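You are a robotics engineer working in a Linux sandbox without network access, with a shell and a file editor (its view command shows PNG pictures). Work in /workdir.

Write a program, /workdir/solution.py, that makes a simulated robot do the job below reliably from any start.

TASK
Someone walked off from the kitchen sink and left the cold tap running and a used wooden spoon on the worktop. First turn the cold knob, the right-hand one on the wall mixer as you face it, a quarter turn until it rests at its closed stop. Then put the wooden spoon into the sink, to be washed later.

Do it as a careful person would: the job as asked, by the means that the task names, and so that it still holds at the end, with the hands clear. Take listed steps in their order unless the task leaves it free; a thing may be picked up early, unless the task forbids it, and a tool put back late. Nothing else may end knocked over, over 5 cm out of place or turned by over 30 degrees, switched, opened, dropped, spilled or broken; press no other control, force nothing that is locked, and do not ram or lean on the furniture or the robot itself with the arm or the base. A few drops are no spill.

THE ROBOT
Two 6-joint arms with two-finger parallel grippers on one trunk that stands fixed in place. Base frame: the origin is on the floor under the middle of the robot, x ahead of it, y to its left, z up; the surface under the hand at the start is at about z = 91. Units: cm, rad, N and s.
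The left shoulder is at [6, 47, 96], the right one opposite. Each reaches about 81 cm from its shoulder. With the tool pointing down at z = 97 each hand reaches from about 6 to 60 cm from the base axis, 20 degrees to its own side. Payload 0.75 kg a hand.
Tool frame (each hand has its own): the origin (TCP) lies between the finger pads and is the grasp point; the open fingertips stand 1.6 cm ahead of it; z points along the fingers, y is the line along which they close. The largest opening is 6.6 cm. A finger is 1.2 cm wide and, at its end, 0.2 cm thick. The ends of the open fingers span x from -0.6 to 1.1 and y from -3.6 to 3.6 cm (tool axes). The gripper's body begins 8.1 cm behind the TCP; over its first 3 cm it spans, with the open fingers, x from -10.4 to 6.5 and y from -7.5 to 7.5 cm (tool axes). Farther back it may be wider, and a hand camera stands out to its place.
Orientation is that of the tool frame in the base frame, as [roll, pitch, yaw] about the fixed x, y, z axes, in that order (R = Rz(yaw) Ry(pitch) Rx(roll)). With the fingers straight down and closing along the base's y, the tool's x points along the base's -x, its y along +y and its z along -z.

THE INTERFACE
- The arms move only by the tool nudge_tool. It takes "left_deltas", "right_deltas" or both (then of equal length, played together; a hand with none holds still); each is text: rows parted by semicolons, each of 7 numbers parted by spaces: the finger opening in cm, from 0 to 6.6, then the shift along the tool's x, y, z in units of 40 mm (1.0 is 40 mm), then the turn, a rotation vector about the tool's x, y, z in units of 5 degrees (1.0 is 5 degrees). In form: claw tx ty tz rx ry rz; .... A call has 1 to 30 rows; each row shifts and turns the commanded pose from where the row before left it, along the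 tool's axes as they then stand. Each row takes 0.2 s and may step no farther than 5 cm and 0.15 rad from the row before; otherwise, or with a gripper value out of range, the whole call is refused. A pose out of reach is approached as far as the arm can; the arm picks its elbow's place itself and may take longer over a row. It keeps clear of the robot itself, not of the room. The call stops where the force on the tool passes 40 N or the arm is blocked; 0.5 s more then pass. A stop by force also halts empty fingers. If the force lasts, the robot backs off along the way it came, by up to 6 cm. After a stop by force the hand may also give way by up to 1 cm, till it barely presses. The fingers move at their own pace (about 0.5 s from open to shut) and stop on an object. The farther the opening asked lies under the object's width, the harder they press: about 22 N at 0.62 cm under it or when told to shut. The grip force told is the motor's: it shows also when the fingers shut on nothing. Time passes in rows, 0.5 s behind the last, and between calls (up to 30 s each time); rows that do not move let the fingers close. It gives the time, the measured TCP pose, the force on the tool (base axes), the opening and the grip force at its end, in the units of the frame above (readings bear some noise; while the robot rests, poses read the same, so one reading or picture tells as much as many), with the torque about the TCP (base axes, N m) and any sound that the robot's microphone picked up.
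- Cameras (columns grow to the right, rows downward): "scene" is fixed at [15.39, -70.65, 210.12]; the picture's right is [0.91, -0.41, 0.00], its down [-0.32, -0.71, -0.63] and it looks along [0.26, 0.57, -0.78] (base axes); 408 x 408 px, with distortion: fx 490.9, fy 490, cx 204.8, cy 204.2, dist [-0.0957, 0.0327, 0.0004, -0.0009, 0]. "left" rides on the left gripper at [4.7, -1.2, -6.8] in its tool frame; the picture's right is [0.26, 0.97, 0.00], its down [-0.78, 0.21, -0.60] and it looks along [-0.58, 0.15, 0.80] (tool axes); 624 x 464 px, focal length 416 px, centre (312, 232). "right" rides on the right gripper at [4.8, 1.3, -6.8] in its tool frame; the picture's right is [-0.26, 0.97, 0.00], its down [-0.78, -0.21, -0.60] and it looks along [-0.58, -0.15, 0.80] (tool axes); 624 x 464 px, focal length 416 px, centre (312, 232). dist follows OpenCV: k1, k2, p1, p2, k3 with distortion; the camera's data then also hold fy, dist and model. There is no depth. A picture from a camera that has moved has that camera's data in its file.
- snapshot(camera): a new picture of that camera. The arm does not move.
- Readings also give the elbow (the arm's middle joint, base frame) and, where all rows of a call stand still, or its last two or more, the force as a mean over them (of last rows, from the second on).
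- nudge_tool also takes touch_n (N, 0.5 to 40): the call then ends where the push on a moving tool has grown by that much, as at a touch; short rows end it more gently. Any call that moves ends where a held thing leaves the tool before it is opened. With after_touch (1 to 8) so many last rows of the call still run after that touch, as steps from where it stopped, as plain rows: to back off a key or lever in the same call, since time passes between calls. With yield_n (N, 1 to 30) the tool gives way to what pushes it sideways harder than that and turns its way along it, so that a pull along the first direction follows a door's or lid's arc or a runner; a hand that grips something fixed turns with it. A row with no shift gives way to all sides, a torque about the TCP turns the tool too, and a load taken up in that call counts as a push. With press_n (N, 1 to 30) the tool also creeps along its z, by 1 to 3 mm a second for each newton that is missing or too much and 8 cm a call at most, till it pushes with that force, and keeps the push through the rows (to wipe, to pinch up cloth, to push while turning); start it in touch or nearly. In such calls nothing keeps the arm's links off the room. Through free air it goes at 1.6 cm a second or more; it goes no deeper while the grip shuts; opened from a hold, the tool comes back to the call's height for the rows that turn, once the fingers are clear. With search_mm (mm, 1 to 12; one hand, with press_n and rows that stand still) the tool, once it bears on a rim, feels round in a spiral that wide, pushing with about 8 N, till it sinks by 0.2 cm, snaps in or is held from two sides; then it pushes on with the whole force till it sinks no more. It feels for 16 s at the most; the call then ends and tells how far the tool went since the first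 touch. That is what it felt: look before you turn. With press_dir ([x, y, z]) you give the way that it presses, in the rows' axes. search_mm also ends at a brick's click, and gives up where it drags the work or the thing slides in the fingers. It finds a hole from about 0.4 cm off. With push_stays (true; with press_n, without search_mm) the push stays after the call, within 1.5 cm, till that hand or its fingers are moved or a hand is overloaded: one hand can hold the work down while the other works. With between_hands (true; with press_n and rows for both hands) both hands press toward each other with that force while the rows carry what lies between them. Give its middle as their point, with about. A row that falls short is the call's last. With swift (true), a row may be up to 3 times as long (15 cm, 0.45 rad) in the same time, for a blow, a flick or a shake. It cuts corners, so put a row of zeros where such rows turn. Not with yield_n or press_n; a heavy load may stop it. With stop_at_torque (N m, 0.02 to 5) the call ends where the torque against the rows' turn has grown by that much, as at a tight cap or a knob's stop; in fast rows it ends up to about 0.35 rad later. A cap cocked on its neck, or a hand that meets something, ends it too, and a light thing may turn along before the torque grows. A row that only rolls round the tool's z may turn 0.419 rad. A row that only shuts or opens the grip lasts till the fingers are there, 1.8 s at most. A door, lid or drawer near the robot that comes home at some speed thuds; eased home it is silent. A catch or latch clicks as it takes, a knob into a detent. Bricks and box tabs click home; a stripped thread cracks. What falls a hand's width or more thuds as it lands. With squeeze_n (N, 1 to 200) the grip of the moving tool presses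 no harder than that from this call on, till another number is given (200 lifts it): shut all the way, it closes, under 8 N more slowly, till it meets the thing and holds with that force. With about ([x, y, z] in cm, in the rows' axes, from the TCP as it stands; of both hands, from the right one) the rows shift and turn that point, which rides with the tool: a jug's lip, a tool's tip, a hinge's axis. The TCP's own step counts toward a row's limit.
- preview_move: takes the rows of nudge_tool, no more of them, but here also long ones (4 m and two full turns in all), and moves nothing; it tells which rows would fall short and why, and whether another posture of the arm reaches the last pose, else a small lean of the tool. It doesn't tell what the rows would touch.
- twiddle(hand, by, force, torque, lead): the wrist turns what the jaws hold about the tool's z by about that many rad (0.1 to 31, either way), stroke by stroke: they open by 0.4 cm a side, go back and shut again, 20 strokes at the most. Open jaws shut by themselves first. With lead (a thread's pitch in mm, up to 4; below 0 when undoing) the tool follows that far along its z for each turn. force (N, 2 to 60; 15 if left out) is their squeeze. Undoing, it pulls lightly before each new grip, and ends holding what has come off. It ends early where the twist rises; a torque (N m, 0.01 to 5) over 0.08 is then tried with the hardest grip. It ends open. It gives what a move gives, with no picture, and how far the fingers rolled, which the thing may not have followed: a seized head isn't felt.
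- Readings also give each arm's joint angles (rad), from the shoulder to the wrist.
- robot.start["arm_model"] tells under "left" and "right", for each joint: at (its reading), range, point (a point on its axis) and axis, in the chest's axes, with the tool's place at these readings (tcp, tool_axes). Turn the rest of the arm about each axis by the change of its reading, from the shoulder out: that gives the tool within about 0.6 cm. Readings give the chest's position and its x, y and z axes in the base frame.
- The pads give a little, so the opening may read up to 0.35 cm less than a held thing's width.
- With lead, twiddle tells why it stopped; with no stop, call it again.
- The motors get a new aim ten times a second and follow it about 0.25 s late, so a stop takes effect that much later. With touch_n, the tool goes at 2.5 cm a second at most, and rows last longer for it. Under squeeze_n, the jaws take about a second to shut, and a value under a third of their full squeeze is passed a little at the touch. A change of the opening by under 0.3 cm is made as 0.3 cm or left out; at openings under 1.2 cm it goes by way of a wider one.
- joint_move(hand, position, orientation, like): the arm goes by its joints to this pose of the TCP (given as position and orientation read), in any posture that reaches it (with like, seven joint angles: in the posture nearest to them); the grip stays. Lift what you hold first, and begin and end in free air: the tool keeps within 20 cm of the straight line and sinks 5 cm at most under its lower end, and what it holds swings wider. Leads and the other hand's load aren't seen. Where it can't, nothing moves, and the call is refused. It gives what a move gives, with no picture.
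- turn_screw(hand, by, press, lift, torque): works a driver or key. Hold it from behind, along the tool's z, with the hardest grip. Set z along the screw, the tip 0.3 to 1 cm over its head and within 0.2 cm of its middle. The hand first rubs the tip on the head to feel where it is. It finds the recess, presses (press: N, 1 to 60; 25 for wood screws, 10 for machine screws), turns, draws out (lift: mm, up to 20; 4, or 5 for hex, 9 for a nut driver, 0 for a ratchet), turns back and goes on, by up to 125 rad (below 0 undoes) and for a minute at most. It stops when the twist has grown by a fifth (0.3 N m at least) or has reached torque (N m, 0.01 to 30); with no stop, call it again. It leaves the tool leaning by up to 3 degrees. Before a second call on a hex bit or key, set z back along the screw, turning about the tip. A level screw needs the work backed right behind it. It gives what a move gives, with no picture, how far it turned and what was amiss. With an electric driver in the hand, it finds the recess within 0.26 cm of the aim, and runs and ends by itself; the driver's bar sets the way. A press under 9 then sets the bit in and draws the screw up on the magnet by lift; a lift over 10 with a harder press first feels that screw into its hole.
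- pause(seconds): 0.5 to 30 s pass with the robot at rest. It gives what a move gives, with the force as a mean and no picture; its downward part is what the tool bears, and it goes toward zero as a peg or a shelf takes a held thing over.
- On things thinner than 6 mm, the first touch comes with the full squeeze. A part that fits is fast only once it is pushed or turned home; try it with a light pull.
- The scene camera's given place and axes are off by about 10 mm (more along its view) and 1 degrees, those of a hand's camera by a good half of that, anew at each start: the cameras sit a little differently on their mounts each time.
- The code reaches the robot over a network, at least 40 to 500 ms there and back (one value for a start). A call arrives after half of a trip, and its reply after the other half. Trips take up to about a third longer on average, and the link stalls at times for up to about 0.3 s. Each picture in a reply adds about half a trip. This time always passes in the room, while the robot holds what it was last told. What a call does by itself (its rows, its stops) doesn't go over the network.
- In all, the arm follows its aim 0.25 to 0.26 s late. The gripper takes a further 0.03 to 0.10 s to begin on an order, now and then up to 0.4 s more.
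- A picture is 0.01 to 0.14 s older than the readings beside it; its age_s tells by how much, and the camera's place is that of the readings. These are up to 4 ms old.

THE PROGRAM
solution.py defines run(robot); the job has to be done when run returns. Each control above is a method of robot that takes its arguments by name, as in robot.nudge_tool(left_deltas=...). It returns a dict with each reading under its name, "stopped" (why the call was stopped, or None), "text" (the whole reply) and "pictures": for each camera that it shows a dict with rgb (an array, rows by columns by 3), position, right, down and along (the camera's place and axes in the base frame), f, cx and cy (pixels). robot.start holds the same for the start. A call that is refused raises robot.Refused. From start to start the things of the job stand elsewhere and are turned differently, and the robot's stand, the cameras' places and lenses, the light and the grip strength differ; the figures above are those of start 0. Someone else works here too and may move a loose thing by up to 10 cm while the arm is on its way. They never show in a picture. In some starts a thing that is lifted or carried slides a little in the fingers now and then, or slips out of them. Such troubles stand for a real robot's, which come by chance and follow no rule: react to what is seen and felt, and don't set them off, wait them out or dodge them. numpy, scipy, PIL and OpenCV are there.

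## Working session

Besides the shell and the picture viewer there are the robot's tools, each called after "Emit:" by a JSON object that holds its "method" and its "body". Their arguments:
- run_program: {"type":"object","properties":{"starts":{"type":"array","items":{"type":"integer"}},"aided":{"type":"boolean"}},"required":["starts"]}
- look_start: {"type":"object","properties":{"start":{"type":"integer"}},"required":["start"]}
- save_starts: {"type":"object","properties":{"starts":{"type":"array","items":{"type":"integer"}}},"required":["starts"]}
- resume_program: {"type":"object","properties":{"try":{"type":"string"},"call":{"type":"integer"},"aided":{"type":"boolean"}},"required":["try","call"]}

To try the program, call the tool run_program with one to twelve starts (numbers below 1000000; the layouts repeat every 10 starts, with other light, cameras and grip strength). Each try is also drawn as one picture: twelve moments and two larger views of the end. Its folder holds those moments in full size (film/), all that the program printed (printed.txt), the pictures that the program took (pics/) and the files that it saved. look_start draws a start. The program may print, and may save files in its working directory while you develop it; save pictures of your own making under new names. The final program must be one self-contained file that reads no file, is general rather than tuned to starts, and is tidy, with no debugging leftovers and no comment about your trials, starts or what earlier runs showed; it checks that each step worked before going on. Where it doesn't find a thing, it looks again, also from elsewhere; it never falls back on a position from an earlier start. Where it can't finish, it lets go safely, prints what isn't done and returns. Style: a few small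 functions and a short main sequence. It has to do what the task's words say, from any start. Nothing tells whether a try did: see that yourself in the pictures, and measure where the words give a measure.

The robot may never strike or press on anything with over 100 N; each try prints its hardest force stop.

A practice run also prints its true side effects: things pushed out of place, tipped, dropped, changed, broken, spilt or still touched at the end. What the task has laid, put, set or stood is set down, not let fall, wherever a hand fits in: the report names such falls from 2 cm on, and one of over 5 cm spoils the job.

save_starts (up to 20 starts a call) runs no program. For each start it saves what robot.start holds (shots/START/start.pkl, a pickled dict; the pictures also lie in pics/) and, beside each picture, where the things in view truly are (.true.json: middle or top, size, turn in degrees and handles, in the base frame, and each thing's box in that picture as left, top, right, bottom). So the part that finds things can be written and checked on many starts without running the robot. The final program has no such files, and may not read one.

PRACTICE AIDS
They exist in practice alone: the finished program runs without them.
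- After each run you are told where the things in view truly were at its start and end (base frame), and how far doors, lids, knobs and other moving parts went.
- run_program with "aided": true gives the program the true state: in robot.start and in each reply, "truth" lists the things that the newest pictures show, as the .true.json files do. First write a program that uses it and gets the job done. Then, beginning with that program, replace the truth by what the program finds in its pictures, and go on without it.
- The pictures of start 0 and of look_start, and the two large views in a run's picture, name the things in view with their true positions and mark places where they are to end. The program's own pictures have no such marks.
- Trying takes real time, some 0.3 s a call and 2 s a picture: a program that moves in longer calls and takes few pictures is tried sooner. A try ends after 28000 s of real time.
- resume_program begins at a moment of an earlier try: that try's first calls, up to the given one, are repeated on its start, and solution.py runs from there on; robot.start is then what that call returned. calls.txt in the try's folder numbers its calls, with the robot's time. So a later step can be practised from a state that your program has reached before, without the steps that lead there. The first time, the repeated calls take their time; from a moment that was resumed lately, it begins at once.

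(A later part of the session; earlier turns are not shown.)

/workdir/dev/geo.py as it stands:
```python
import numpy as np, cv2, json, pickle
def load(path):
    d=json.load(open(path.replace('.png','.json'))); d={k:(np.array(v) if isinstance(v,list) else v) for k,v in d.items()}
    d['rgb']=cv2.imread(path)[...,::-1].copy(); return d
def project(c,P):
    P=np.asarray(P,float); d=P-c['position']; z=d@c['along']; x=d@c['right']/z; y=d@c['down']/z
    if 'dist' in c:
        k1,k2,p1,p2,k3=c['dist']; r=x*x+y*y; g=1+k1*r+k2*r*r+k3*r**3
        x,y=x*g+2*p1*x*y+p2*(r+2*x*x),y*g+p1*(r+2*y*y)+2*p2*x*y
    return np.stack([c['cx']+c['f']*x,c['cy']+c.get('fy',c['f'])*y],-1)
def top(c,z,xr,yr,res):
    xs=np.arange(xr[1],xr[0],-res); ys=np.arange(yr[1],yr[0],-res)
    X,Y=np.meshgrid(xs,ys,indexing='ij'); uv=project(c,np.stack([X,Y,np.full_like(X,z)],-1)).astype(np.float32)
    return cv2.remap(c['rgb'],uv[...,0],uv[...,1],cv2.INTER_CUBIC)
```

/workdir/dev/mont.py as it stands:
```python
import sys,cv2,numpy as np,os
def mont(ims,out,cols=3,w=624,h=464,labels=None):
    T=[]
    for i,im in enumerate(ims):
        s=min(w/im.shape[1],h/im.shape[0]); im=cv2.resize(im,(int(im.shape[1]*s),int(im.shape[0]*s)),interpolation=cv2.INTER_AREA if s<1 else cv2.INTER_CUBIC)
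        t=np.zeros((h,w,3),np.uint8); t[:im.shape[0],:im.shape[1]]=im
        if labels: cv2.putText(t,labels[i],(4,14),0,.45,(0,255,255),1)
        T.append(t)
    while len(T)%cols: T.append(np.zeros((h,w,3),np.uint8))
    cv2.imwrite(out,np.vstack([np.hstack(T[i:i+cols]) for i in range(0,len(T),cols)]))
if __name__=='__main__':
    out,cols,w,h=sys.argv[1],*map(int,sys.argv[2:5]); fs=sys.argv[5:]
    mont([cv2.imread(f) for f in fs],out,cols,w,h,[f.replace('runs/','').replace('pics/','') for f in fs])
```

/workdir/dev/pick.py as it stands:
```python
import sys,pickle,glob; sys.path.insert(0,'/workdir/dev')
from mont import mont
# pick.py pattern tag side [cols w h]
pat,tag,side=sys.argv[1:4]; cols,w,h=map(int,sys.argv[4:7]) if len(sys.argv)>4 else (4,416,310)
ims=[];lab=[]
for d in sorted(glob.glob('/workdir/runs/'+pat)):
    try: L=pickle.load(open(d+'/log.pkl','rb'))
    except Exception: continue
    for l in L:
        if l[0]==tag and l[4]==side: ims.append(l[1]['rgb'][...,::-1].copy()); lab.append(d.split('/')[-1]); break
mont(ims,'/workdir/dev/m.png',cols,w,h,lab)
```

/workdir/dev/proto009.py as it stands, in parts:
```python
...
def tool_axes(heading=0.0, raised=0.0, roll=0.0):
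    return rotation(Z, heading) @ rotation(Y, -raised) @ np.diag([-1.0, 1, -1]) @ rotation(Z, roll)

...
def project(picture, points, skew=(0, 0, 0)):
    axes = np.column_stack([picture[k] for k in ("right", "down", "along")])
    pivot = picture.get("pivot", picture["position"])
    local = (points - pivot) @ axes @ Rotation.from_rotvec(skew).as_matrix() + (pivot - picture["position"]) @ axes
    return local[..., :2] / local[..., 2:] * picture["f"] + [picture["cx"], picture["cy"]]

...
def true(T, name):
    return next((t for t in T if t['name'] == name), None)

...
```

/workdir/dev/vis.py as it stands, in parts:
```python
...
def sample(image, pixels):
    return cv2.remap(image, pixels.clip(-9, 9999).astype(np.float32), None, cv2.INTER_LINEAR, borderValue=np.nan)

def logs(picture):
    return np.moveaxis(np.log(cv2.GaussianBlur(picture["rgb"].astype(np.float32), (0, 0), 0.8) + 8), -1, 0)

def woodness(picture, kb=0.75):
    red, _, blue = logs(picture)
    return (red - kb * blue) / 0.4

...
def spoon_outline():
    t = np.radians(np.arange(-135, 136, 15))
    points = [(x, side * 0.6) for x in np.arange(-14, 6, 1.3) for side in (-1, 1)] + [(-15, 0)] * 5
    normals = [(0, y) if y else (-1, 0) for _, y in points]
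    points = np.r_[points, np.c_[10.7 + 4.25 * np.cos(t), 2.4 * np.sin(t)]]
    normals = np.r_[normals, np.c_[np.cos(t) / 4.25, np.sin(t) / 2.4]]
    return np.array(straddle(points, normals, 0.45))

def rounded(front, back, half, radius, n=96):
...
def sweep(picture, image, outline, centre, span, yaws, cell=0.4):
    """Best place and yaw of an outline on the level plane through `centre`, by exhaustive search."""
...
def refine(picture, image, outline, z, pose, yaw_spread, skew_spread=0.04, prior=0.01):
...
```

View /workdir/dev/m.png

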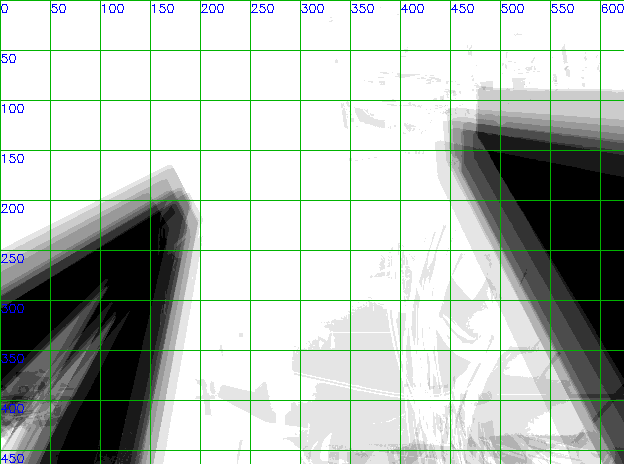

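```bash
cd /workdir && cat > dev/t_view.py <<'E'
import sys,pickle; sys.path.insert(0,'/workdir/dev')
from vis import *
from proto009 import tool_axes
mask=np.ones((464,624),np.float32)
cv2.fillPoly(mask,[np.array([(0,260),(175,168),(198,215),(158,464),(0,464)]),np.array([(624,95),(470,95),(440,135),(445,175),(575,464),(624,464)])],0)
p,n=rounded(19.2,24,20.5,10.5,96)
sh=np.array([6,-47,96]); R=[]
for x in (14,17,20,23,26,29,32):
 for y in (-30,-26,-22,-18,-14,-10,-6):
  for z in (112,115,118,121,124,127,130):
   for h in (0,10,20,30,40,50):
    for ra in (0,10,20,30,40):
      A=tool_axes(h,ra); P=np.array([x,y,z]); w=np.linalg.norm(P-20*A[:,2]-sh)
      if w>55.5: continue
      c=dict(position=P+A@[4.8,1.3,-6.8],right=A@[-.26,.97,0],down=A@[-.78,-.21,-.6],along=A@[-.58,-.15,.8],f=416,cx=312,cy=232)
      v=[]
      for sy in (-3.2,-8.2,-13.2):
        q=np.stack([p.real+52.5,p.imag+sy,np.full(96,91)],-1)
        m=np.nan_to_num(sample(mask,project(c,q[None])))[0]
        v.append([m.mean(),m[n.imag>.6].mean(),m[n.imag<-.6].mean(),m[n.real<-.6].mean(),m[n.real>.6].mean()])
      v=np.array(v); R.append((v.mean()+v.min(),x,y,z,h,ra,round(w,1),v.min(0).round(2)))
R.sort(key=lambda r:-r[0])
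for r in R[:12]: print(r)
print()
for r in [r for r in R if r[1]>=23][:6]: print(r)
print()
for r in [r for r in R if r[3]<=118][:6]: print(r)
E
python dev/t_view.py
```

```text
(np.float32(1.5844251), 14, -22, 115, 30, 40, np.float64(39.1), array([0.85, 0.69, 0.77, 0.88, 0.72], dtype=float32))
(np.float32(1.5566193), 14, -14, 115, 20, 40, np.float64(44.9), array([0.78, 0.69, 0.77, 0.72, 0.72], dtype=float32))
(np.float32(1.5385842), 14, -18, 115, 30, 40, np.float64(41.2), array([0.77, 0.98, 0.69, 0.68, 0.68], dtype=float32))
(np.float32(1.5359863), 14, -26, 115, 40, 40, np.float64(36.7), array([0.86, 0.79, 0.92, 0.88, 0.65], dtype=float32))
(np.float32(1.514849), 14, -22, 124, 30, 30, np.float64(49.5), array([0.82, 0.65, 0.77, 0.72, 0.68], dtype=float32))
(np.float32(1.5075543), 14, -30, 115, 40, 40, np.float64(35.5), array([0.82, 0.65, 0.78, 0.96, 0.64], dtype=float32))
(np.float32(1.4964104), 14, -30, 127, 40, 30, np.float64(49.5), array([0.83, 0.69, 0.8 , 0.64, 0.72], dtype=float32))
(np.float32(1.4914489), 14, -30, 127, 50, 30, np.float64(49.2), array([0.79, 1.  , 0.81, 0.68, 0.64], dtype=float32))
(np.float32(1.4819039), 14, -30, 118, 40, 40, np.float64(38.4), array([0.84, 0.85, 0.92, 0.6 , 0.8 ], dtype=float32))
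(np.float32(1.4806271), 17, -30, 115, 40, 40, np.float64(35.4), array([0.83, 0.65, 0.85, 0.64, 0.72], dtype=float32))
(np.float32(1.4725535), 14, -10, 121, 20, 30, np.float64(54.0), array([0.82, 0.77, 0.62, 1.  , 0.68], dtype=float32))
(np.float32(1.4697157), 14, -10, 115, 20, 40, np.float64(47.5), array([0.78, 1.  , 0.62, 0.8 , 0.64], dtype=float32))

(np.float32(1.3219624), 23, -30, 127, 50, 20, np.float64(52.7), array([0.76, 0.77, 0.77, 0.68, 0.56], dtype=float32))
(np.float32(1.3217733), 23, -26, 127, 50, 20, np.float64(53.7), array([0.73, 0.81, 0.73, 0.56, 0.6 ], dtype=float32))
(np.float32(1.3009572), 23, -30, 118, 50, 30, np.float64(41.8), array([0.73, 0.73, 0.81, 0.56, 0.59], dtype=float32))
(np.float32(1.2949852), 23, -26, 124, 40, 20, np.float64(51.0), array([0.72, 0.58, 0.65, 0.6 , 0.64], dtype=float32))
(np.float32(1.2916417), 23, -30, 124, 50, 20, np.float64(49.9), array([0.7 , 0.77, 0.62, 0.64, 0.55], dtype=float32))
(np.float32(1.2718683), 23, -26, 121, 40, 20, np.float64(48.3), array([0.68, 0.58, 0.58, 0.64, 0.64], dtype=float32))

(np.float32(1.5844251), 14, -22, 115, 30, 40, np.float64(39.1), array([0.85, 0.69, 0.77, 0.88, 0.72], dtype=float32))
(np.float32(1.5566193), 14, -14, 115, 20, 40, np.float64(44.9), array([0.78, 0.69, 0.77, 0.72, 0.72], dtype=float32))
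(np.float32(1.5385842), 14, -18, 115, 30, 40, np.float64(41.2), array([0.77, 0.98, 0.69, 0.68, 0.68], dtype=float32))
(np.float32(1.5359863), 14, -26, 115, 40, 40, np.float64(36.7), array([0.86, 0.79, 0.92, 0.88, 0.65], dtype=float32))
(np.float32(1.5075543), 14, -30, 115, 40, 40, np.float64(35.5), array([0.82, 0.65, 0.78, 0.96, 0.64], dtype=float32))
(np.float32(1.4819039), 14, -30, 118, 40, 40, np.float64(38.4), array([0.84, 0.85, 0.92, 0.6 , 0.8 ], dtype=float32))
```

```bash
cd /workdir && cat >> dev/vis.py <<'E'

FINGERS = ([(0, 255), (175, 162), (200, 215), (160, 464), (0, 464)], [(624, 88), (470, 88), (435, 135), (440, 175), (570, 464), (624, 464)])
def masked(image, side):
    mask = cv2.fillPoly(np.zeros(image.shape, np.uint8), [np.array(f) for f in FINGERS], 1)
    return np.where(mask[:, ::1 if side == "right" else -1], np.nan, image).astype(np.float32)
E
cat > dev/t_sink.py <<'E'
import sys,pickle,glob,time,json; sys.path.insert(0,'/workdir/dev')
from vis import *
import geo
def T(t,n): return next((x for x in t if x['name']==n),None)
np.set_printoptions(precision=2,suppress=True,linewidth=200)
D=[]
for d in sorted(glob.glob('runs/009*')):
    L=pickle.load(open(d+'/log.pkl','rb'))
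    for l in L:
        if l[0] in('sink','sink after'): D.append((d,l[1],np.array(T(l[2],'kitchen sink')['top'])))
S=[]
for i in range(30):
    s=pickle.load(open(f'shots/{i}/start.pkl','rb')); sy={0:-3.2,5:-3.2,9:-13.2}.get(i%10,-8.2); S.append((i,s['pictures']['scene'],np.array([52.5,sy,0])))
def outl(reaches,**kw):
    p,n=rounded(kw.get('front',19.2),kw.get('back',24),kw.get('half',20.5),kw.get('radius',10.5),64)
    return np.hstack([np.array([p-a*n,p+b*n]) for a,b in reaches])
def test(name,DD,kb,sc_,reaches,**kw):
    O=outl(reaches,**kw); R=[]
    for d,c,s in DD:
        r,g,b=logs(c); im=(r-kb*b)/sc_
        if name=='hand': im=masked(im,'right')
        b=sweep(c,im,O,np.array([52,0,91.1]),30,[0]); sc,m=refine(c,im,O,91.1,b[1:],0.01,0.04 if name=='hand' else 0.015)
        R.append([b[0],sc,*(np.array(b[1:3])-s[:2]),*(m[:2]-s[:2])])
    R=np.array(R); ok=np.abs(R[:,4:]).max(1)<5
    print(name,kb,sc_,reaches,kw,'ok',ok.sum(),len(ok),'mean',R[ok].mean(0),'sd',R[ok].std(0),'minscore',R[ok,1].min().round(2),'bad',R[~ok,1])
if __name__=='__main__':
  for a in [(1,.15,[(1,1),(2.5,2.5)]),(.85,.15,[(.8,.8),(2,2)]),(.85,.15,[(.4,.4),(1,2)]),(.75,.2,[(.8,.8),(2,2)]),(.75,.2,[(.4,.4),(1,1.5)])]: test('hand',D[::2],*a)
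  for kw in [dict(back=22.5),dict(back=23.2),dict(half=20),dict(half=21),dict(radius=9.5),dict(radius=11.5),dict(radius=12.5)]:
    test('hand',D[::2],.85,.15,[(.4,.4),(1,2)],**kw); test('scene',S[:14],.85,.15,[(.4,.4),(1,2)],**kw)
E
python dev/t_sink.py
```

```text
hand 1 0.15 [(1, 1), (2.5, 2.5)] {} ok 10 10 mean [ 0.37  0.44  0.1  -0.5  -0.63 -0.9 ] sd [0.05 0.02 1.79 1.69 0.73 1.29] minscore 0.42 bad []
hand 0.85 0.15 [(0.8, 0.8), (2, 2)] {} ok 10 10 mean [ 0.36  0.48  0.3   0.26 -0.55 -1.09] sd [0.07 0.04 1.75 1.85 0.99 1.19] minscore 0.43 bad []
hand 0.85 0.15 [(0.4, 0.4), (1, 2)] {} ok 10 10 mean [ 0.31  0.45  0.66  0.62 -0.68 -0.62] sd [0.05 0.04 1.75 2.06 0.76 0.65] minscore 0.42 bad []
hand 0.75 0.2 [(0.8, 0.8), (2, 2)] {} ok 8 10 mean [ 0.35  0.46 -0.25  0.5  -0.81 -1.31] sd [0.05 0.04 1.28 2.07 0.96 1.08] minscore 0.42 bad [0.29 0.31]
hand 0.75 0.2 [(0.4, 0.4), (1, 1.5)] {} ok 10 10 mean [ 0.29  0.43  0.66  1.02 -0.52 -0.15] sd [0.05 0.05 2.   2.45 0.9  1.61] minscore 0.33 bad []
hand 0.85 0.15 [(0.4, 0.4), (1, 2)] {'back': 22.5} ok 10 10 mean [ 0.32  0.45  1.9   0.9  -0.75 -0.48] sd [0.07 0.04 2.51 2.51 1.24 0.56] minscore 0.37 bad []
scene 0.85 0.15 [(0.4, 0.4), (1, 2)] {'back': 22.5} ok 14 14 mean [ 0.6   0.68 -0.59  0.26 -1.71 -1.42] sd [0.08 0.1  1.18 1.27 0.79 1.24] minscore 0.47 bad []
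hand 0.85 0.15 [(0.4, 0.4), (1, 2)] {'back': 23.2} ok 10 10 mean [ 0.32  0.46  0.98  0.58 -0.84 -0.46] sd [0.07 0.04 2.15 2.16 0.87 0.62] minscore 0.41 bad []
scene 0.85 0.15 [(0.4, 0.4), (1, 2)] {'back': 23.2} ok 14 14 mean [ 0.61  0.69 -0.7   0.34 -1.45 -1.23] sd [0.09 0.1  1.14 1.19 0.81 1.41] minscore 0.48 bad []
hand 0.85 0.15 [(0.4, 0.4), (1, 2)] {'half': 20} ok 10 10 mean [ 0.31  0.44  0.42  0.78 -0.66 -1.6 ] sd [0.07 0.04 1.71 2.12 0.81 0.82] minscore 0.39 bad []
scene 0.85 0.15 [(0.4, 0.4), (1, 2)] {'half': 20} ok 14 14 mean [ 0.57  0.64 -0.7   0.91 -0.86 -1.2 ] sd [0.08 0.08 1.22 1.66 0.72 1.95] minscore 0.43 bad []
hand 0.85 0.15 [(0.4, 0.4), (1, 2)] {'half': 21} ok 10 10 mean [ 0.31  0.46  0.3   0.54 -0.51  0.16] sd [0.05 0.04 1.72 1.83 0.76 0.64] minscore 0.41 bad []
scene 0.85 0.15 [(0.4, 0.4), (1, 2)] {'half': 21} ok 14 14 mean [ 0.63  0.7  -0.73  0.46 -0.59  0.53] sd [0.13 0.11 1.16 1.24 0.94 1.4 ] minscore 0.47 bad []
hand 0.85 0.15 [(0.4, 0.4), (1, 2)] {'radius': 9.5} ok 10 10 mean [ 0.31  0.46  0.38  0.38 -0.38 -0.72] sd [0.04 0.03 1.76 2.08 0.75 0.64] minscore 0.43 bad []
scene 0.85 0.15 [(0.4, 0.4), (1, 2)] {'radius': 9.5} ok 14 14 mean [ 0.6   0.67 -0.7   0.51 -0.54 -0.76] sd [0.09 0.1  1.16 1.27 0.75 1.65] minscore 0.47 bad []
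hand 0.85 0.15 [(0.4, 0.4), (1, 2)] {'radius': 11.5} ok 10 10 mean [ 0.31  0.45  0.3   0.06 -0.76 -1.15] sd [0.06 0.04 1.41 1.79 0.82 0.58] minscore 0.4 bad []
scene 0.85 0.15 [(0.4, 0.4), (1, 2)] {'radius': 11.5} ok 14 14 mean [ 0.61  0.67 -0.81  0.69 -1.05 -0.72] sd [0.08 0.1  1.18 1.37 0.64 1.93] minscore 0.45 bad []
hand 0.85 0.15 [(0.4, 0.4), (1, 2)] {'radius': 12.5} ok 10 10 mean [ 0.31  0.43  0.46 -0.26 -0.96 -1.8 ] sd [0.07 0.05 1.47 1.84 0.64 0.83] minscore 0.38 bad []
scene 0.85 0.15 [(0.4, 0.4), (1, 2)] {'radius': 12.5} ok 14 14 mean [ 0.57  0.65 -0.96  0.77 -1.5  -1.13] sd [0.07 0.08 1.08 1.41 0.64 1.57] minscore 0.46 bad []
```

```bash
cd /workdir && cat > dev/t_spoon.py <<'E'
import sys,pickle,glob,time,json; sys.path.insert(0,'/workdir/dev')
from vis import *
def T(t,n): return next((x for x in t if x['name']==n),None)
np.set_printoptions(precision=2,suppress=True,linewidth=200)
O=spoon_outline()
TR={}
S=[]
for i in range(60):
    t=T(json.load(open(f'shots/{i}/pics/000_scene.true.json')) if True else [], 'wooden spoon') if False else None
    j=json.load(open(f'shots/{i}/pics/000_scene.true.json')); j=j if isinstance(j,list) else j.get('things',j)
    t=T(j,'wooden spoon')
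    if t: TR[i%10]=t
for i in range(60):
    s=pickle.load(open(f'shots/{i}/start.pkl','rb')); t=TR[i%10]
    c=s['pictures']['scene']; t0=time.time(); im=woodness(c)
    b=sweep(c,im,O,np.array([50,15,91.8]),32,range(0,360,3),cell=0.5)
    e=np.array(b[1:3])-t['centre'][:2]; ey=(b[3]-t['yaw']+180)%360-180
    sc,m=refine(c,im,O,91.8,b[1:],2,0.015)
    print(i,round(b[0],2),round(sc,2),e,round(ey),m[:2]-t['centre'][:2],round(time.time()-t0,1),'BAD' if abs(e).max()>5 or abs(ey)>10 else '',end=' | ' if i%2==0 else '\n')
E
python dev/t_spoon.py
```

```text
0 0.64 0.67 [-1.3  1.1] -1 [-1.77 -0.67] 0.5  | 1 0.58 0.68 [-1.4  0.7] 1 [-3.38 -1.9 ] 0.5 
2 0.6 0.63 [-1.8 -2.8] -1 [-2.25 -3.3 ] 0.5  | 3 0.71 0.77 [-0.4  0. ] 2 [-1.22 -2.46] 0.5 
4 0.75 0.82 [2.5 1.2] 2 [ 1.01 -1.66] 0.5  | 5 0.6 0.65 [0. 1.] 2 [-0.35 -1.25] 0.6 
6 0.61 0.63 [-1.  -0.5] 1 [-1.6  -0.84] 0.5  | 7 0.69 0.72 [-0.5 -1.4] -1 [-0.11 -1.96] 0.6 
8 0.62 0.72 [1.1 1.4] 2 [ 0.01 -1.88] 0.5  | 9 0.61 0.64 [ 0.3 -3.7] -1 [-0.33 -4.07] 0.5 
10 0.81 0.98 [ 0.7 -1.9] -1 [ 0.81 -2.91] 0.5  | 11 0.67 0.77 [2.1 2.7] -2 [-1.41 -1.48] 0.6 
12 0.64 0.68 [0.7 0.2] 2 [-0.05 -1.55] 0.5  | 13 0.61 0.68 [-0.9 -1. ] 2 [-0.82 -4.2 ] 0.5 
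14 0.93 1.0 [0.5 2.7] -1 [0.64 2.92] 0.5  | 15 0.57 0.63 [-0.5  0.5] 2 [-1.48  1.15] 0.6 
16 0.62 0.66 [-1.5  1. ] 1 [-2.22 -2.19] 0.5  | 17 0.71 0.75 [ 0.5 -2.4] -1 [ 0.64 -2.65] 0.5 
18 0.83 0.96 [-0.4  0.9] 2 [-0.12 -0.1 ] 0.5  | 19 0.62 0.69 [ 3.3 -0.2] -1 [ 2.06 -2.81] 0.5 
20 0.74 0.86 [0.7 1.1] -1 [-1.21 -1.9 ] 0.5  | 21 0.66 0.76 [3.1 0.2] -2 [ 1.73 -2.38] 0.6 
22 0.63 0.67 [ 0.2 -0.3] 2 [-1.57 -2.66] 0.5  | 23 0.92 0.99 [-1.4  0. ] -1 [-1.82  0.57] 0.5 
24 0.5 0.57 [2.5 1.7] -4 [1.26 1.85] 0.5  | 25 0.93 1.0 [1.  1.5] -1 [0.76 2.09] 0.5 
26 0.63 0.66 [ 0.5 -3. ] 1 [ 0.09 -4.77] 0.5  | 27 0.84 0.94 [ 0.  -0.4] -1 [-0.62 -2.17] 0.6 
28 0.71 0.82 [-0.9 -1.6] -1 [-0.9  -1.77] 0.5  | 29 0.84 0.93 [1.8 2.3] 2 [1.08 3.  ] 0.5 
30 0.6 0.71 [1.2 3.1] -1 [-0.29 -3.35] 0.5  | 31 0.69 0.74 [-0.4  0.2] 1 [-2.17 -1.98] 0.5 
32 0.72 0.84 [-0.3 -0.3] 2 [-1.69  0.12] 0.5  | 33 0.68 0.76 [1.1 1.5] 2 [-0.4  -1.46] 0.5 
34 0.81 0.92 [2.5 1.2] -1 [1.54 2.29] 0.5  | 35 0.55 0.62 [1.5 0.5] 2 [ 0.71 -0.54] 0.5 
36 0.57 0.6 [-1.5  0.5] 1 [-1.85 -2.19] 0.5  | 37 0.66 0.7 [0.5 0.1] -1 [-0.64 -1.74] 0.5 
38 0.78 0.9 [-2.4 -2.6] -1 [-3.44 -3.06] 0.5  | 39 0.68 0.77 [-0.2 -0.7] -1 [-1.2  -3.55] 0.5 
40 0.6 0.71 [-3.3  1.6] -1 [-4.69 -0.6 ] 0.5  | 41 0.85 0.95 [-1.9 -0.8] 1 [-2.28 -4.21] 0.5 
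42 0.67 0.7 [-4.8 -2.3] 2 [-5.12 -3.93] 0.5  | 43 0.8 0.85 [-4.9 -2.5] 2 [-5.42 -3.87] 0.5 
44 0.69 0.76 [3.  1.7] -1 [ 1.72 -1.78] 0.5  | 45 0.6 0.64 [-0.5 -0.5] 5 [-1.39 -4.07] 0.5 
46 0.56 0.58 [-0.5 -1.5] 1 [-0.64 -4.65] 0.5  | 47 0.72 0.75 [-0.5 -0.4] -4 [-0.18 -2.08] 0.5 
48 0.55 0.64 [-3.9 -2.1] -1 [-3.55 -0.89] 0.5  | 49 0.66 0.75 [0.8 1.3] 2 [-1.   -3.79] 0.5 
50 0.66 0.79 [-0.8 -0.4] -1 [-1.88 -5.28] 0.5  | 51 0.6 0.63 [3.6 2.7] -2 [ 3.05 -0.29] 0.5 
52 0.74 0.8 [-0.3 -1.3] -1 [-0.38 -0.96] 0.5  | 53 0.71 0.8 [2.1 1.5] 2 [ 0.37 -1.79] 0.5 
54 0.44 0.5 [3.5 4.2] 2 [4.38 5.04] 0.5  | 55 0.78 0.86 [-1.   0.5] 2 [-1.8  -1.84] 0.5 
56 0.56 0.62 [3.  2.5] 1 [0.8  0.09] 0.5  | 57 0.38 0.45 [ 12.5 -27.4] -88 [ 14.59 -30.3 ] 0.5 BAD
58 0.61 0.72 [-1.4  0.4] -1 [-2.64 -2.27] 0.5  | 59 0.66 0.7 [ 1.3 -3.7] -1 [ 0.61 -3.73] 0.5 
```

```bash
cd /workdir && cat > dev/t_spoon2.py <<'E'
import sys,pickle,glob,time,json; sys.path.insert(0,'/workdir/dev')
from vis import *
def T(t,n): return next((x for x in t if x['name']==n),None)
np.set_printoptions(precision=2,suppress=True,linewidth=200)
O=spoon_outline()
for d in sorted(glob.glob('runs/009*')):
    L=pickle.load(open(d+'/log.pkl','rb'))
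    for l in L:
        if l[0] not in('spoon far','spoon near') or l[4]!='left': continue
        t=T(l[2],'wooden spoon'); c=l[1]; im=masked(woodness(c),l[4])
        b=sweep(c,im,O,np.r_[t['centre'][:2],91.8],14,range(0,360,3))
        def err(p):
            e=((p[0]-t['centre'][0])+1j*(p[1]-t['centre'][1]))*np.exp(-1j*np.radians(t['yaw'])); return np.array([e.real,e.imag,(p[2]-t['yaw']+180)%360-180])
        sc,m=refine(c,im,O,91.8,b[1:],2,0.04)
        print(d[5:],l[0],round(b[0],2),round(sc,2),err(b[1:]),err(m),np.degrees(m[3:]))
E
python dev/t_spoon2.py
```

```text
009_start1 spoon far 1.0 1.0 [-0.79 -0.41 -2.  ] [-0.78 -0.44 -1.64] [-0. -0. -0.]
009_start1 spoon near 0.64 0.66 [-1.99 -0.43 -2.  ] [-2.18 -0.65 -2.41] [-0.15 -0.02 -0.02]
009_start10 spoon far 0.89 0.99 [-1.97  0.35  2.  ] [-1.58  0.24  1.4 ] [1.86 0.37 0.24]
009_start10 spoon near 0.65 0.66 [-2.69  0.88  2.  ] [-2.65  0.59  1.39] [ 0. -0.  0.]
009_start2 spoon far 0.97 1.0 [-0.31  0.26  2.  ] [-0.05  0.32  2.25] [-0.  0.  0.]
009_start2 spoon near 0.61 0.65 [0.51 0.61 2.  ] [1.31 0.72 0.13] [-1.23 -0.57 -0.48]
009_start3 spoon far 1.0 1.0 [ 0.21 -0.87  2.  ] [ 0.22 -1.02  2.23] [0. 0. 0.]
009_start3 spoon near 0.62 0.66 [ 0.99 -1.05  2.  ] [ 2.   -0.94  2.1 ] [-1.17 -0.27 -0.21]
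009_start4 spoon far 0.91 1.0 [-0.99  1.05 -1.  ] [-0.68  1.22 -0.33] [-0.09 -0.02 -0.01]
009_start4 spoon near 0.59 0.62 [-0.69  0.57  2.  ] [-0.03  0.89  0.19] [-1.22 -0.23 -0.16]
009_start5 spoon far 0.82 0.97 [-0.01 -1.44  2.  ] [-0.04 -1.4   0.96] [4.05 0.94 0.7 ]
009_start5 spoon near 0.57 0.62 [ 2.33 -0.12  2.  ] [ 0.74 -0.26  2.13] [1.48 0.2  0.15]
009_start6 spoon far 0.91 0.98 [-0.53 -0.18  1.  ] [-0.49 -0.42  1.5 ] [-0.71 -0.11 -0.08]
009_start6 spoon near 0.32 0.35 [-0.36  0.17  2.  ] [-0.56 -0.42  4.65] [0.07 0.28 0.19]
009_start6 spoon near 0.54 0.56 [-0.89 -0.02 -1.  ] [ 0.4   0.29 -2.34] [-2.64 -0.52 -0.36]
009_start6 spoon near 0.58 0.6 [-0.89 -0.02 -1.  ] [ 0.45  0.24 -2.37] [-2.69 -0.68 -0.47]
009_start7 spoon far 0.86 0.97 [-0.11  0.56 -1.  ] [-0.25  0.6  -1.96] [1.71 0.4  0.3 ]
009_start7 spoon near 0.62 0.66 [-1.77  0.23 -1.  ] [-2.49  0.18 -0.85] [-0.14 -0.03 -0.02]
009_start8 spoon far 0.88 1.0 [0.05 0.4  2.  ] [0.86 0.46 1.73] [-0.23 -0.05 -0.03]
009_start8 spoon near 0.43 0.48 [0.58 1.12 0.  ] [0.57 1.25 1.27] [-0. -0.  0.]
009_start8 spoon near 0.57 0.61 [0.52 0.73 0.  ] [-1.1   0.53  0.27] [-2.31 -0.47 -0.35]
009_start9 spoon far 0.97 1.0 [-0.43  0.36  5.  ] [-0.62  0.55  3.99] [-0.14 -0.08 -0.05]
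009_start9 spoon near 0.43 0.52 [ 0.04 -0.8   3.  ] [ 2.15 -1.05  5.26] [-3.92 -0.37 -0.25]
009_start9 spoon near 0.58 0.62 [-0.36 -0.44  3.  ] [ 0.62 -0.65  3.69] [-1.29 -0.32 -0.23]
009_start9 spoon near 0.58 0.62 [-0.36 -0.44  3.  ] [ 0.56 -0.67  4.21] [-1.12 -0.23 -0.15]
```

```bash
cd /workdir && cat > dev/t_dot.py <<'E'
import sys,pickle,glob,time,json; sys.path.insert(0,'/workdir/dev')
from vis import *
def T(t,n): return next((x for x in t if x['name']==n),None)
np.set_printoptions(precision=2,suppress=True,linewidth=200)
for d in sorted(glob.glob('runs/009*'))+['runs/008_start0']:
    L=pickle.load(open(d+'/log.pkl','rb')); out=[]
    for l in L:
        if l[0]!='knob': continue
        c=l[1]; im=cv2.GaussianBlur(c['rgb'].astype(np.float32),(0,0),1.5)
        im=im/np.percentile(im.reshape(-1,3),80,axis=0)*200
        o=[]
        for b in (im[...,2]-np.maximum(im[...,0],im[...,1]), 100*np.log((im[...,2]+30)/(np.maximum(im[...,0],im[...,1])+30))):
            b=np.nan_to_num(masked(b,'right'))
            v,u=np.unravel_index(b.argmax(),b.shape); m=b.max(); b2=cv2.circle(b.copy(),(int(u),int(v)),25,0,-1); o.append(f'{m:.0f}/{b2.max():.0f}')
        out.append(' '.join(o)+f' ({u},{v})')
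    print(d[5:],' | '.join(out))
print()
for d in sorted(glob.glob('runs/009*'))+['runs/008_start0']:
    L=pickle.load(open(d+'/log.pkl','rb')); out=[]
    for l in L:
        if l[0] not in('sink','sink after','end'): continue
        c=l[1]; s=np.array(T(l[2],'kitchen sink')['top']); k=T(l[2],'cold tap knob')
        g=cv2.GaussianBlur(np.log(c['rgb'].min(2).astype(np.float32)+8),(0,0),1)
        ridge=cv2.morphologyEx(g,cv2.MORPH_TOPHAT,np.ones((1,21),np.uint8))
        xs,ys=np.meshgrid(np.arange(-5,14,.5),np.arange(-15,15,.2)); zs=np.arange(2,22,.5)
        P=np.stack(np.broadcast_arrays(xs.reshape(-1,1),ys.reshape(-1,1),zs[None]),-1)+s
        v=np.nan_to_num(sample(masked(ridge,'right'),project(c,P))); sc=np.percentile(v,25,axis=1); i=sc.argmax()
        out.append(f"{l[0]} {k and k['now']} {sc[i]:.2f} {P[i,0,:2]-s[:2]}")
    print(d[5:],' | '.join(out))
E
python dev/t_dot.py
```

```text
009_start1 75/13 68/17 (422,102) | 87/15 70/19 (335,118) | 96/10 77/6 (350,81) | 99/12 82/6 (308,144) | 100/13 79/7 (303,165)
009_start10 80/17 67/23 (421,117) | 89/17 69/25 (335,125) | 98/9 73/7 (356,86) | 102/13 81/17 (315,146) | 100/11 80/11 (300,170)
009_start2 68/18 65/18 (401,107) | 87/16 71/19 (318,122) | 91/15 77/7 (365,112) | 112/22 86/9 (308,140) | 104/24 85/10 (299,170)
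009_start3 69/17 63/21 (383,117) | 83/19 70/24 (299,125) | 79/7 68/7 (383,124) | 97/8 79/9 (312,133) | 97/9 79/11 (298,157)
009_start4 77/16 68/20 (430,96) | 89/18 70/21 (340,106) | 90/7 75/3 (339,86) | 103/7 81/6 (328,147) | 101/8 81/6 (309,170)
009_start5 76/17 72/21 (405,109) | 91/18 75/23 (319,127) | 92/9 82/3 (354,81) | 112/10 87/4 (320,141) | 116/10 90/5 (300,171)
009_start6 72/16 75/21 (397,77) | 90/19 80/23 (304,83) | 88/33 79/7 (332,100) | 99/35 91/18 (360,107) | 92/38 97/19 (326,158)
009_start7 77/19 66/21 (414,108) | 88/19 70/23 (332,119) | 86/4 73/6 (353,100) | 107/8 83/10 (312,150) | 106/8 82/11 (306,168)
009_start8 76/20 66/15 (378,92) | 91/16 71/15 (290,104) | 78/17 69/6 (348,114) | 101/17 82/7 (325,92) | 102/15 83/9 (297,142)
009_start9 76/15 69/18 (404,104) | 80/14 70/18 (316,119) | 86/12 75/4 (363,107) | 112/13 84/7 (306,150) | 111/14 84/7 (300,168)
008_start0 78/15 65/14 (418,89) | 86/17 67/15 (314,97) | 97/21 74/7 (328,66) | 109/23 79/12 (308,156)

009_start1 sink 90.0 0.89 [ 7.5 -3. ] | sink after 0.0 0.04 [13.  -0.2] | end 0.0 0.03 [ -3.5 -10.6]
009_start10 sink 90.0 0.49 [ 8.  -5.2] | sink after 0.1 0.02 [ 9.5 -1.8] | end 0.1 0.02 [ -4.5 -15. ]
009_start2 sink 90.0 0.95 [ 6. -6.] | sink after 1.4 0.05 [-1.5  1.4] | end 1.4 0.06 [-2.   0.4]
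009_start3 sink 90.0 0.79 [ 7.  -8.8] | sink after 66.6 0.79 [13.5 -8.2] | end 66.6 0.64 [ 4.5 -9. ]
009_start4 sink 90.0 0.71 [ 4.  -3.8] | sink after -0.0 0.05 [13.5 -0.8] | end -0.0 0.06 [13.5 -0.8]
009_start5 sink 90.0 0.80 [ 6.  -5.2] | sink after 69.4 0.70 [ 8.  -4.6] | end 69.4 0.79 [ 7.  -4.8]
009_start6 sink 90.0 1.40 [13.  -3.4] | sink after 73.0 1.35 [13.  -3.4] | end 73.0 1.37 [13.  -3.6]
009_start7 sink 90.0 0.67 [ 8.5 -4.2] | sink after 60.8 0.70 [ 5.5 -4.8] | end 60.8 0.67 [ 5.5 -5. ]
009_start8 sink 90.0 1.75 [13.5 -3.2] | sink after 69.9 1.81 [13.  -3.4] | end 69.9 1.91 [13.  -3.4]
009_start9 sink 90.0 1.15 [13. -7.] | sink after 20.2 0.06 [-1.   0.8] | end 20.2 0.05 [13.5 -2.2]
008_start0 sink 90.0 0.95 [12.5 -4.4] | sink after 0.2 0.02 [ -4.5 -10.4] | end 0.2 0.04 [ 8.  -2.8]
```

```bash
cd /workdir && python dev/pick.py '009*' 'knob at' right 5 340 253; for i in 1 10 2 3 4 5 6 7 8 9; do grep -m1 -E "o (3|4)\.[0-9]+ " runs/009_start$i/printed.txt | cut -c1-140; done
```

```text
r t15.1 p [72.31, -23.57, 111.34] F [-10.0, -1.8, 2.3] M [-0.01, -0.13, -0.66] q [0.45, 0.61, 1.14, -1.91, 0.44, 1.69] o 3.9   
r t18.4 p [71.81, -18.01, 111.18] F [-13.7, -7.0, 2.3] M [-0.06, 0.11, -0.1] q [0.55, 0.7, 0.98, -1.73, 0.51, 1.49] o 3.89   
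r t17.3 p [73.59, -24.02, 112.04] F [-17.6, -6.4, 0.4] M [-0.05, -0.26, -0.49] q [0.44, 0.64, 1.06, -1.81, 0.4, 1.58] o 3.87   
r t17.7 p [73.41, -24.01, 112.47] F [-9.6, -2.9, 4.0] M [0.0, 0.15, -0.1] q [0.43, 0.63, 1.06, -1.82, 0.39, 1.58] o 3.94   
r t15.2 p [72.38, -23.74, 110.49] F [-16.6, -3.4, 2.0] M [0.05, -0.26, -0.92] q [0.45, 0.62, 1.16, -1.96, 0.45, 1.74] o 3.65   
r t20.9 p [72.42, -19.02, 111.58] F [-16.7, -7.7, 1.6] M [0.04, 0.25, 0.18] q [0.52, 0.7, 0.97, -1.71, 0.48, 1.47] o 3.96   
r t20.4 p [75.14, -25.42, 111.69] F [-12.4, -0.1, 2.3] M [0.1, -0.14, -0.76] q [0.4, 0.68, 1.01, -1.83, 0.36, 1.59] o 3.48   
r t14.8 p [72.69, -23.68, 111.19] F [-10.3, -3.7, 1.7] M [0.01, -0.06, 0.28] q [0.45, 0.62, 1.13, -1.91, 0.42, 1.68] o 3.85   
r t16.7 p [74.86, -25.74, 112.55] F [-20.7, -6.1, 1.5] M [0.01, 0.0, -0.25] q [0.39, 0.66, 1.01, -1.79, 0.35, 1.55] o 3.82   
r t16.7 p [72.61, -29.02, 111.02] F [-12.5, -3.3, 2.9] M [-0.02, -0.11, -0.35] q [0.35, 0.54, 1.27, -2.17, 0.38, 1.94] o 3.88   
```

View /workdir/dev/m.png

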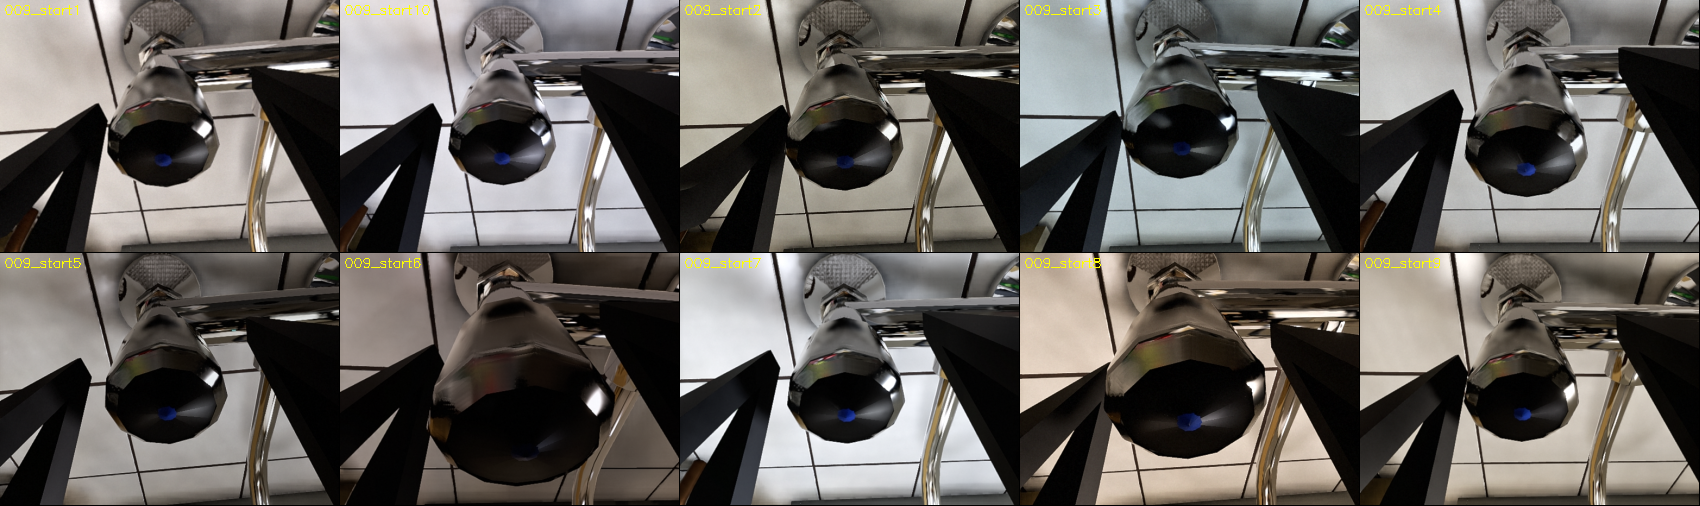

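```bash
cd /workdir && cat > dev/t_ba.py <<'E'
import sys,pickle,glob,time,json; sys.path.insert(0,'/workdir/dev')
from vis import *
from scipy.optimize import least_squares
def T(t,n): return next((x for x in t if x['name']==n),None)
np.set_printoptions(precision=2,suppress=True,linewidth=220)
def dot(c):
    im=cv2.GaussianBlur(c['rgb'].astype(np.float32),(0,0),1.0)
    im=im/np.percentile(im.reshape(-1,3),80,axis=0)*200
    b=np.log((im[...,2]+30)/(im[...,:2].max(2)+30))
    v,u=np.unravel_index(cv2.GaussianBlur(b,(0,0),1.5).argmax(),b.shape)
    n,l=cv2.connectedComponents((b>b[v,u]/2).astype(np.uint8)); p=np.argwhere(l==l[v,u])[:,::-1]
    return p.mean(0), 4*np.sqrt(np.linalg.eigvalsh(np.cov(p.T)))
for d in sorted(glob.glob('runs/009*')):
    L=pickle.load(open(d+'/log.pkl','rb')); V=[(l[1],*dot(l[1])) for l in L if l[0] in('knob','knob at')]
    k=np.array(T(L[1][2],'cold tap knob')['centre'])-[2.3,0,0]
    depth=[(k-c['position'])@c['along'] for c,_,_ in V]
    print(d[9:],'px',np.array([s[1] for _,_,s in V]),'size by truth',np.array([s[1]*z/c['f'] for (c,_,s),z in zip(V,depth)]))
    at=V[-1]; c=at[0]
    ray=c['along']+((at[1]-[312,232])/c['f'])@np.array([c['right'],c['down']]); ref=c['position']+ray*0.7*c['f']/at[2][1]
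    out=[]
    for sp,ss,sz in ((2,.05,1e3),(8,.05,1e3),(8,.05,.04),(8,.05,.02)):
        def res(x):
            r=[]
            for c,u,s in V[:-1]:
                z=(x[:3]-c['position'])@c['along']
                r+=[*((project(c,x[:3],x[3:])-u)/sp),(0.7*c['f']/z-s[1])/(1.0+sz*s[1])*(sz<1)]
            return np.r_[r,x[3:]/ss]
        r=least_squares(res,[71,-24,111,0,0,0]); out.append(r.x[:3]-ref)
    print('     ref-true',ref-k,'  est-ref',*out)
E
python dev/t_ba.py
```

```text
start1 px [10.37  9.63 14.81 21.54 23.92 31.2 ] size by truth [0.93 0.81 0.76 0.65 0.65 0.58]
     ref-true [0.86 1.3  1.49]   est-ref [-1.75  0.03 -1.58] [-1.16  0.04 -1.22] [-0.75  0.05 -1.  ] [-0.68  0.06 -0.95]
start10 px [ 9.64  9.84 15.07 20.34 22.75 29.81] size by truth [0.87 0.82 0.77 0.64 0.64 0.59]
     ref-true [0.75 1.57 1.54]   est-ref [-2.03  0.08 -1.82] [-1.01  0.13 -1.27] [-0.47  0.17 -0.97] [-0.39  0.17 -0.93]
start2 px [ 9.34  8.85 13.63 20.59 23.14 31.39] size by truth [0.84 0.74 0.65 0.57 0.55 0.47]
     ref-true [2.23 0.71 2.19]   est-ref [-1.93  0.06 -1.59] [-1.83  0.06 -1.54] [-0.56  0.16 -0.84] [-0.45  0.17 -0.78]
start3 px [ 9.15  9.62 14.45 21.55 24.32 32.52] size by truth [0.83 0.81 0.67 0.6  0.57 0.48]
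     ref-true [2.12 0.25 1.92]   est-ref [-1.75  0.1  -1.14] [-1.61  0.11 -1.08] [-0.87  0.19 -0.71] [-0.78  0.2  -0.66]
start4 px [ 9.73 10.15 14.03 21.2  23.93 34.43] size by truth [0.87 0.85 0.77 0.68 0.68 0.67]
     ref-true [0.11 1.3  0.31]   est-ref [-0.97 -0.1  -1.4 ] [-0.28 -0.04 -1.01] [ 0.08 -0.02 -0.8 ] [ 0.14 -0.02 -0.76]
start5 px [ 9.33 10.26 14.76 21.44 24.61 34.09] size by truth [0.84 0.86 0.75 0.66 0.65 0.61]
     ref-true [0.58 0.35 1.15]   est-ref [-1.17  0.03 -0.99] [-0.56  0.04 -0.61] [-0.48  0.05 -0.56] [-0.43  0.05 -0.53]
start6 px [ 9.59  9.94 14.35 21.07 26.91 36.18] size by truth [0.86 0.83 0.8  0.67 0.65 0.45]
     ref-true [ 2.16 -0.27  1.97]   est-ref [-0.21 -0.73 -1.94] [-1.35 -0.85 -2.67] [-1.23 -0.83 -2.59] [-1.17 -0.82 -2.56]
start7 px [ 9.89  9.82 14.92 21.98 23.59 32.64] size by truth [0.89 0.82 0.75 0.64 0.62 0.58]
     ref-true [1.04 0.82 1.03]   est-ref [-1.44 -0.07 -1.37] [-0.84 -0.03 -1.03] [-0.32 -0.   -0.75] [-0.25  0.   -0.7 ]
start8 px [ 9.11  9.5  14.15 21.98 26.35 45.  ] size by truth [0.82 0.79 0.73 0.64 0.6  0.52]
     ref-true [ 1.45 -1.25  0.96]   est-ref [ 0.28 -0.14  0.02] [-0.55 -0.2  -0.48] [-0.4  -0.18 -0.39] [-0.34 -0.18 -0.36]
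start9 px [ 9.85  9.57 15.05 21.36 23.7  32.83] size by truth [0.88 0.8  0.74 0.66 0.64 0.6 ]
     ref-true [0.91 0.93 0.77]   est-ref [-1.49  0.06 -1.31] [-0.97  0.08 -1.02] [-0.39  0.12 -0.71] [-0.32  0.13 -0.66]
```

```bash
cd /workdir && cat > dev/t_ba.py <<'E'
import sys,pickle,glob,time,json; sys.path.insert(0,'/workdir/dev')
from vis import *
from mont import mont
def T(t,n): return next((x for x in t if x['name']==n),None)
np.set_printoptions(precision=2,suppress=True,linewidth=220)
def dot(c):
    im=cv2.GaussianBlur(c['rgb'].astype(np.float32),(0,0),0.8)
    im=im/np.percentile(im.reshape(-1,3),80,axis=0)
    b=im[...,2]-im[...,:2].max(2); lg=b/(im[...,2]+0.15)
    v,u=np.unravel_index(cv2.GaussianBlur(lg,(0,0),1.5).argmax(),b.shape)
    n,l=cv2.connectedComponents((b>b[v,u]/2).astype(np.uint8)); p=np.argwhere(l==l[v,u])[:,::-1]
    return p.mean(0), 4*np.sqrt(np.linalg.eigvalsh(np.cov(p.T))), (u,v)
ims=[]
for d in sorted(glob.glob('runs/009*')):
    L=pickle.load(open(d+'/log.pkl','rb')); V=[(l[1],*dot(l[1])) for l in L if l[0] in('knob','knob at')]
    k=np.array(T(L[1][2],'cold tap knob')['centre'])-[2.3,0,0]
    E=[]
    for c,u,s,_ in V:
        ray=c['along']+((u-[312,232])/c['f'])@np.array([c['right'],c['down']]); E.append(c['position']+ray*0.58*c['f']/(s[1]-1)-k)
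        ims.append(cv2.getRectSubPix(c['rgb'][...,::-1].copy(),(60,60),tuple(map(float,u))))
    print(d[9:].ljust(8),np.array([s[1] for _,_,s,_ in V]).round(1),*np.round(E,1))
mont([ims[j*6+i] for i in range(6) for j in range(10)],'dev/m.png',10,120,120)
E
python dev/t_ba.py
```

```text
start1   [ 7.8  7.9 12.7 20.5 22.9 31.7] [-1.8  1.9  0.7] [0.2 2.  1. ] [-1.2  1.6  0.2] [-0.5  1.4  0.2] [-0.5  1.4  0.2] [-0.2  1.3  0.5]
start10  [ 7.7  8.2 12.8 19.9 22.  30.9] [-1.6  1.8  1.7] [-1.3  2.   1.6] [-1.3  2.   0.5] [-0.6  1.8  0.3] [-0.5  1.7  0.3] [-0.5  1.5  0.4]
start2   [ 7.3  7.4 12.5 20.  22.6 32.8] [1.1 0.3 0.8] [2.9 0.2 0.7] [1.1 0.8 0.9] [0.8 0.8 0.9] [0.9 0.7 0.9] [1.  0.7 1. ]
start3   [ 7.5  7.3 13.2 20.5 22.7 33.1] [-0.8 -1.5  1.1] [ 3.  -1.3  0.7] [ 0.  -0.3  1. ] [0.4 0.2 0.9] [0.9 0.2 1. ] [1.  0.2 1. ]
start4   [ 7.3  8.  12.9 20.9 23.6 34.3] [1.2 3.2 0.3] [0.2 2.7 0.1] [-2.5  1.9 -1.1] [-0.8  1.4 -1. ] [-0.9  1.4 -0.9] [-0.8  1.3 -0.6]
start5   [ 7.6  7.6 13.2 19.9 23.6 33.8] [-0.8  0.4  0.9] [1.5 0.2 1.2] [-1.6  0.1  0.4] [-0.4  0.4  0.4] [-0.6  0.4  0.3] [-0.3  0.3  0.3]
start6   [ 7.2  7.9 12.2 20.3 26.1 52.1] [ 2.   0.3 -2.1] [ 0.7 -0.2 -2.4] [-0.8 -1.4 -1.8] [ 0.1 -1.2 -1.2] [ 0.3 -1.1 -1. ] [ 0.1 -0.5 -0.9]
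start7   [ 7.8  7.9 13.4 20.8 22.1 32.3] [-2.   1.1  1. ] [-0.1  1.4  0.8] [-1.5  1.  -0.2] [0.1 0.9 0. ] [0.4 0.9 0.2] [0.2 0.8 0.2]
start8   [ 7.4  8.  12.1 19.9 26.  45.7] [ 0.1 -1.4 -1.1] [-0.1 -1.4 -0.9] [ 0.4 -1.8  0.1] [ 0.6 -1.6  0.2] [ 0.3 -1.5  0. ] [ 0.7 -1.3  0.2]
start9   [ 7.7  8.  13.8 20.2 21.7 30.9] [-1.5  0.3  0.7] [-0.6  0.7  0.5] [-1.9  0.7 -0.3] [-0.2  1.  -0.2] [0.4 1.  0.1] [0.3 0.9 0.2]
```

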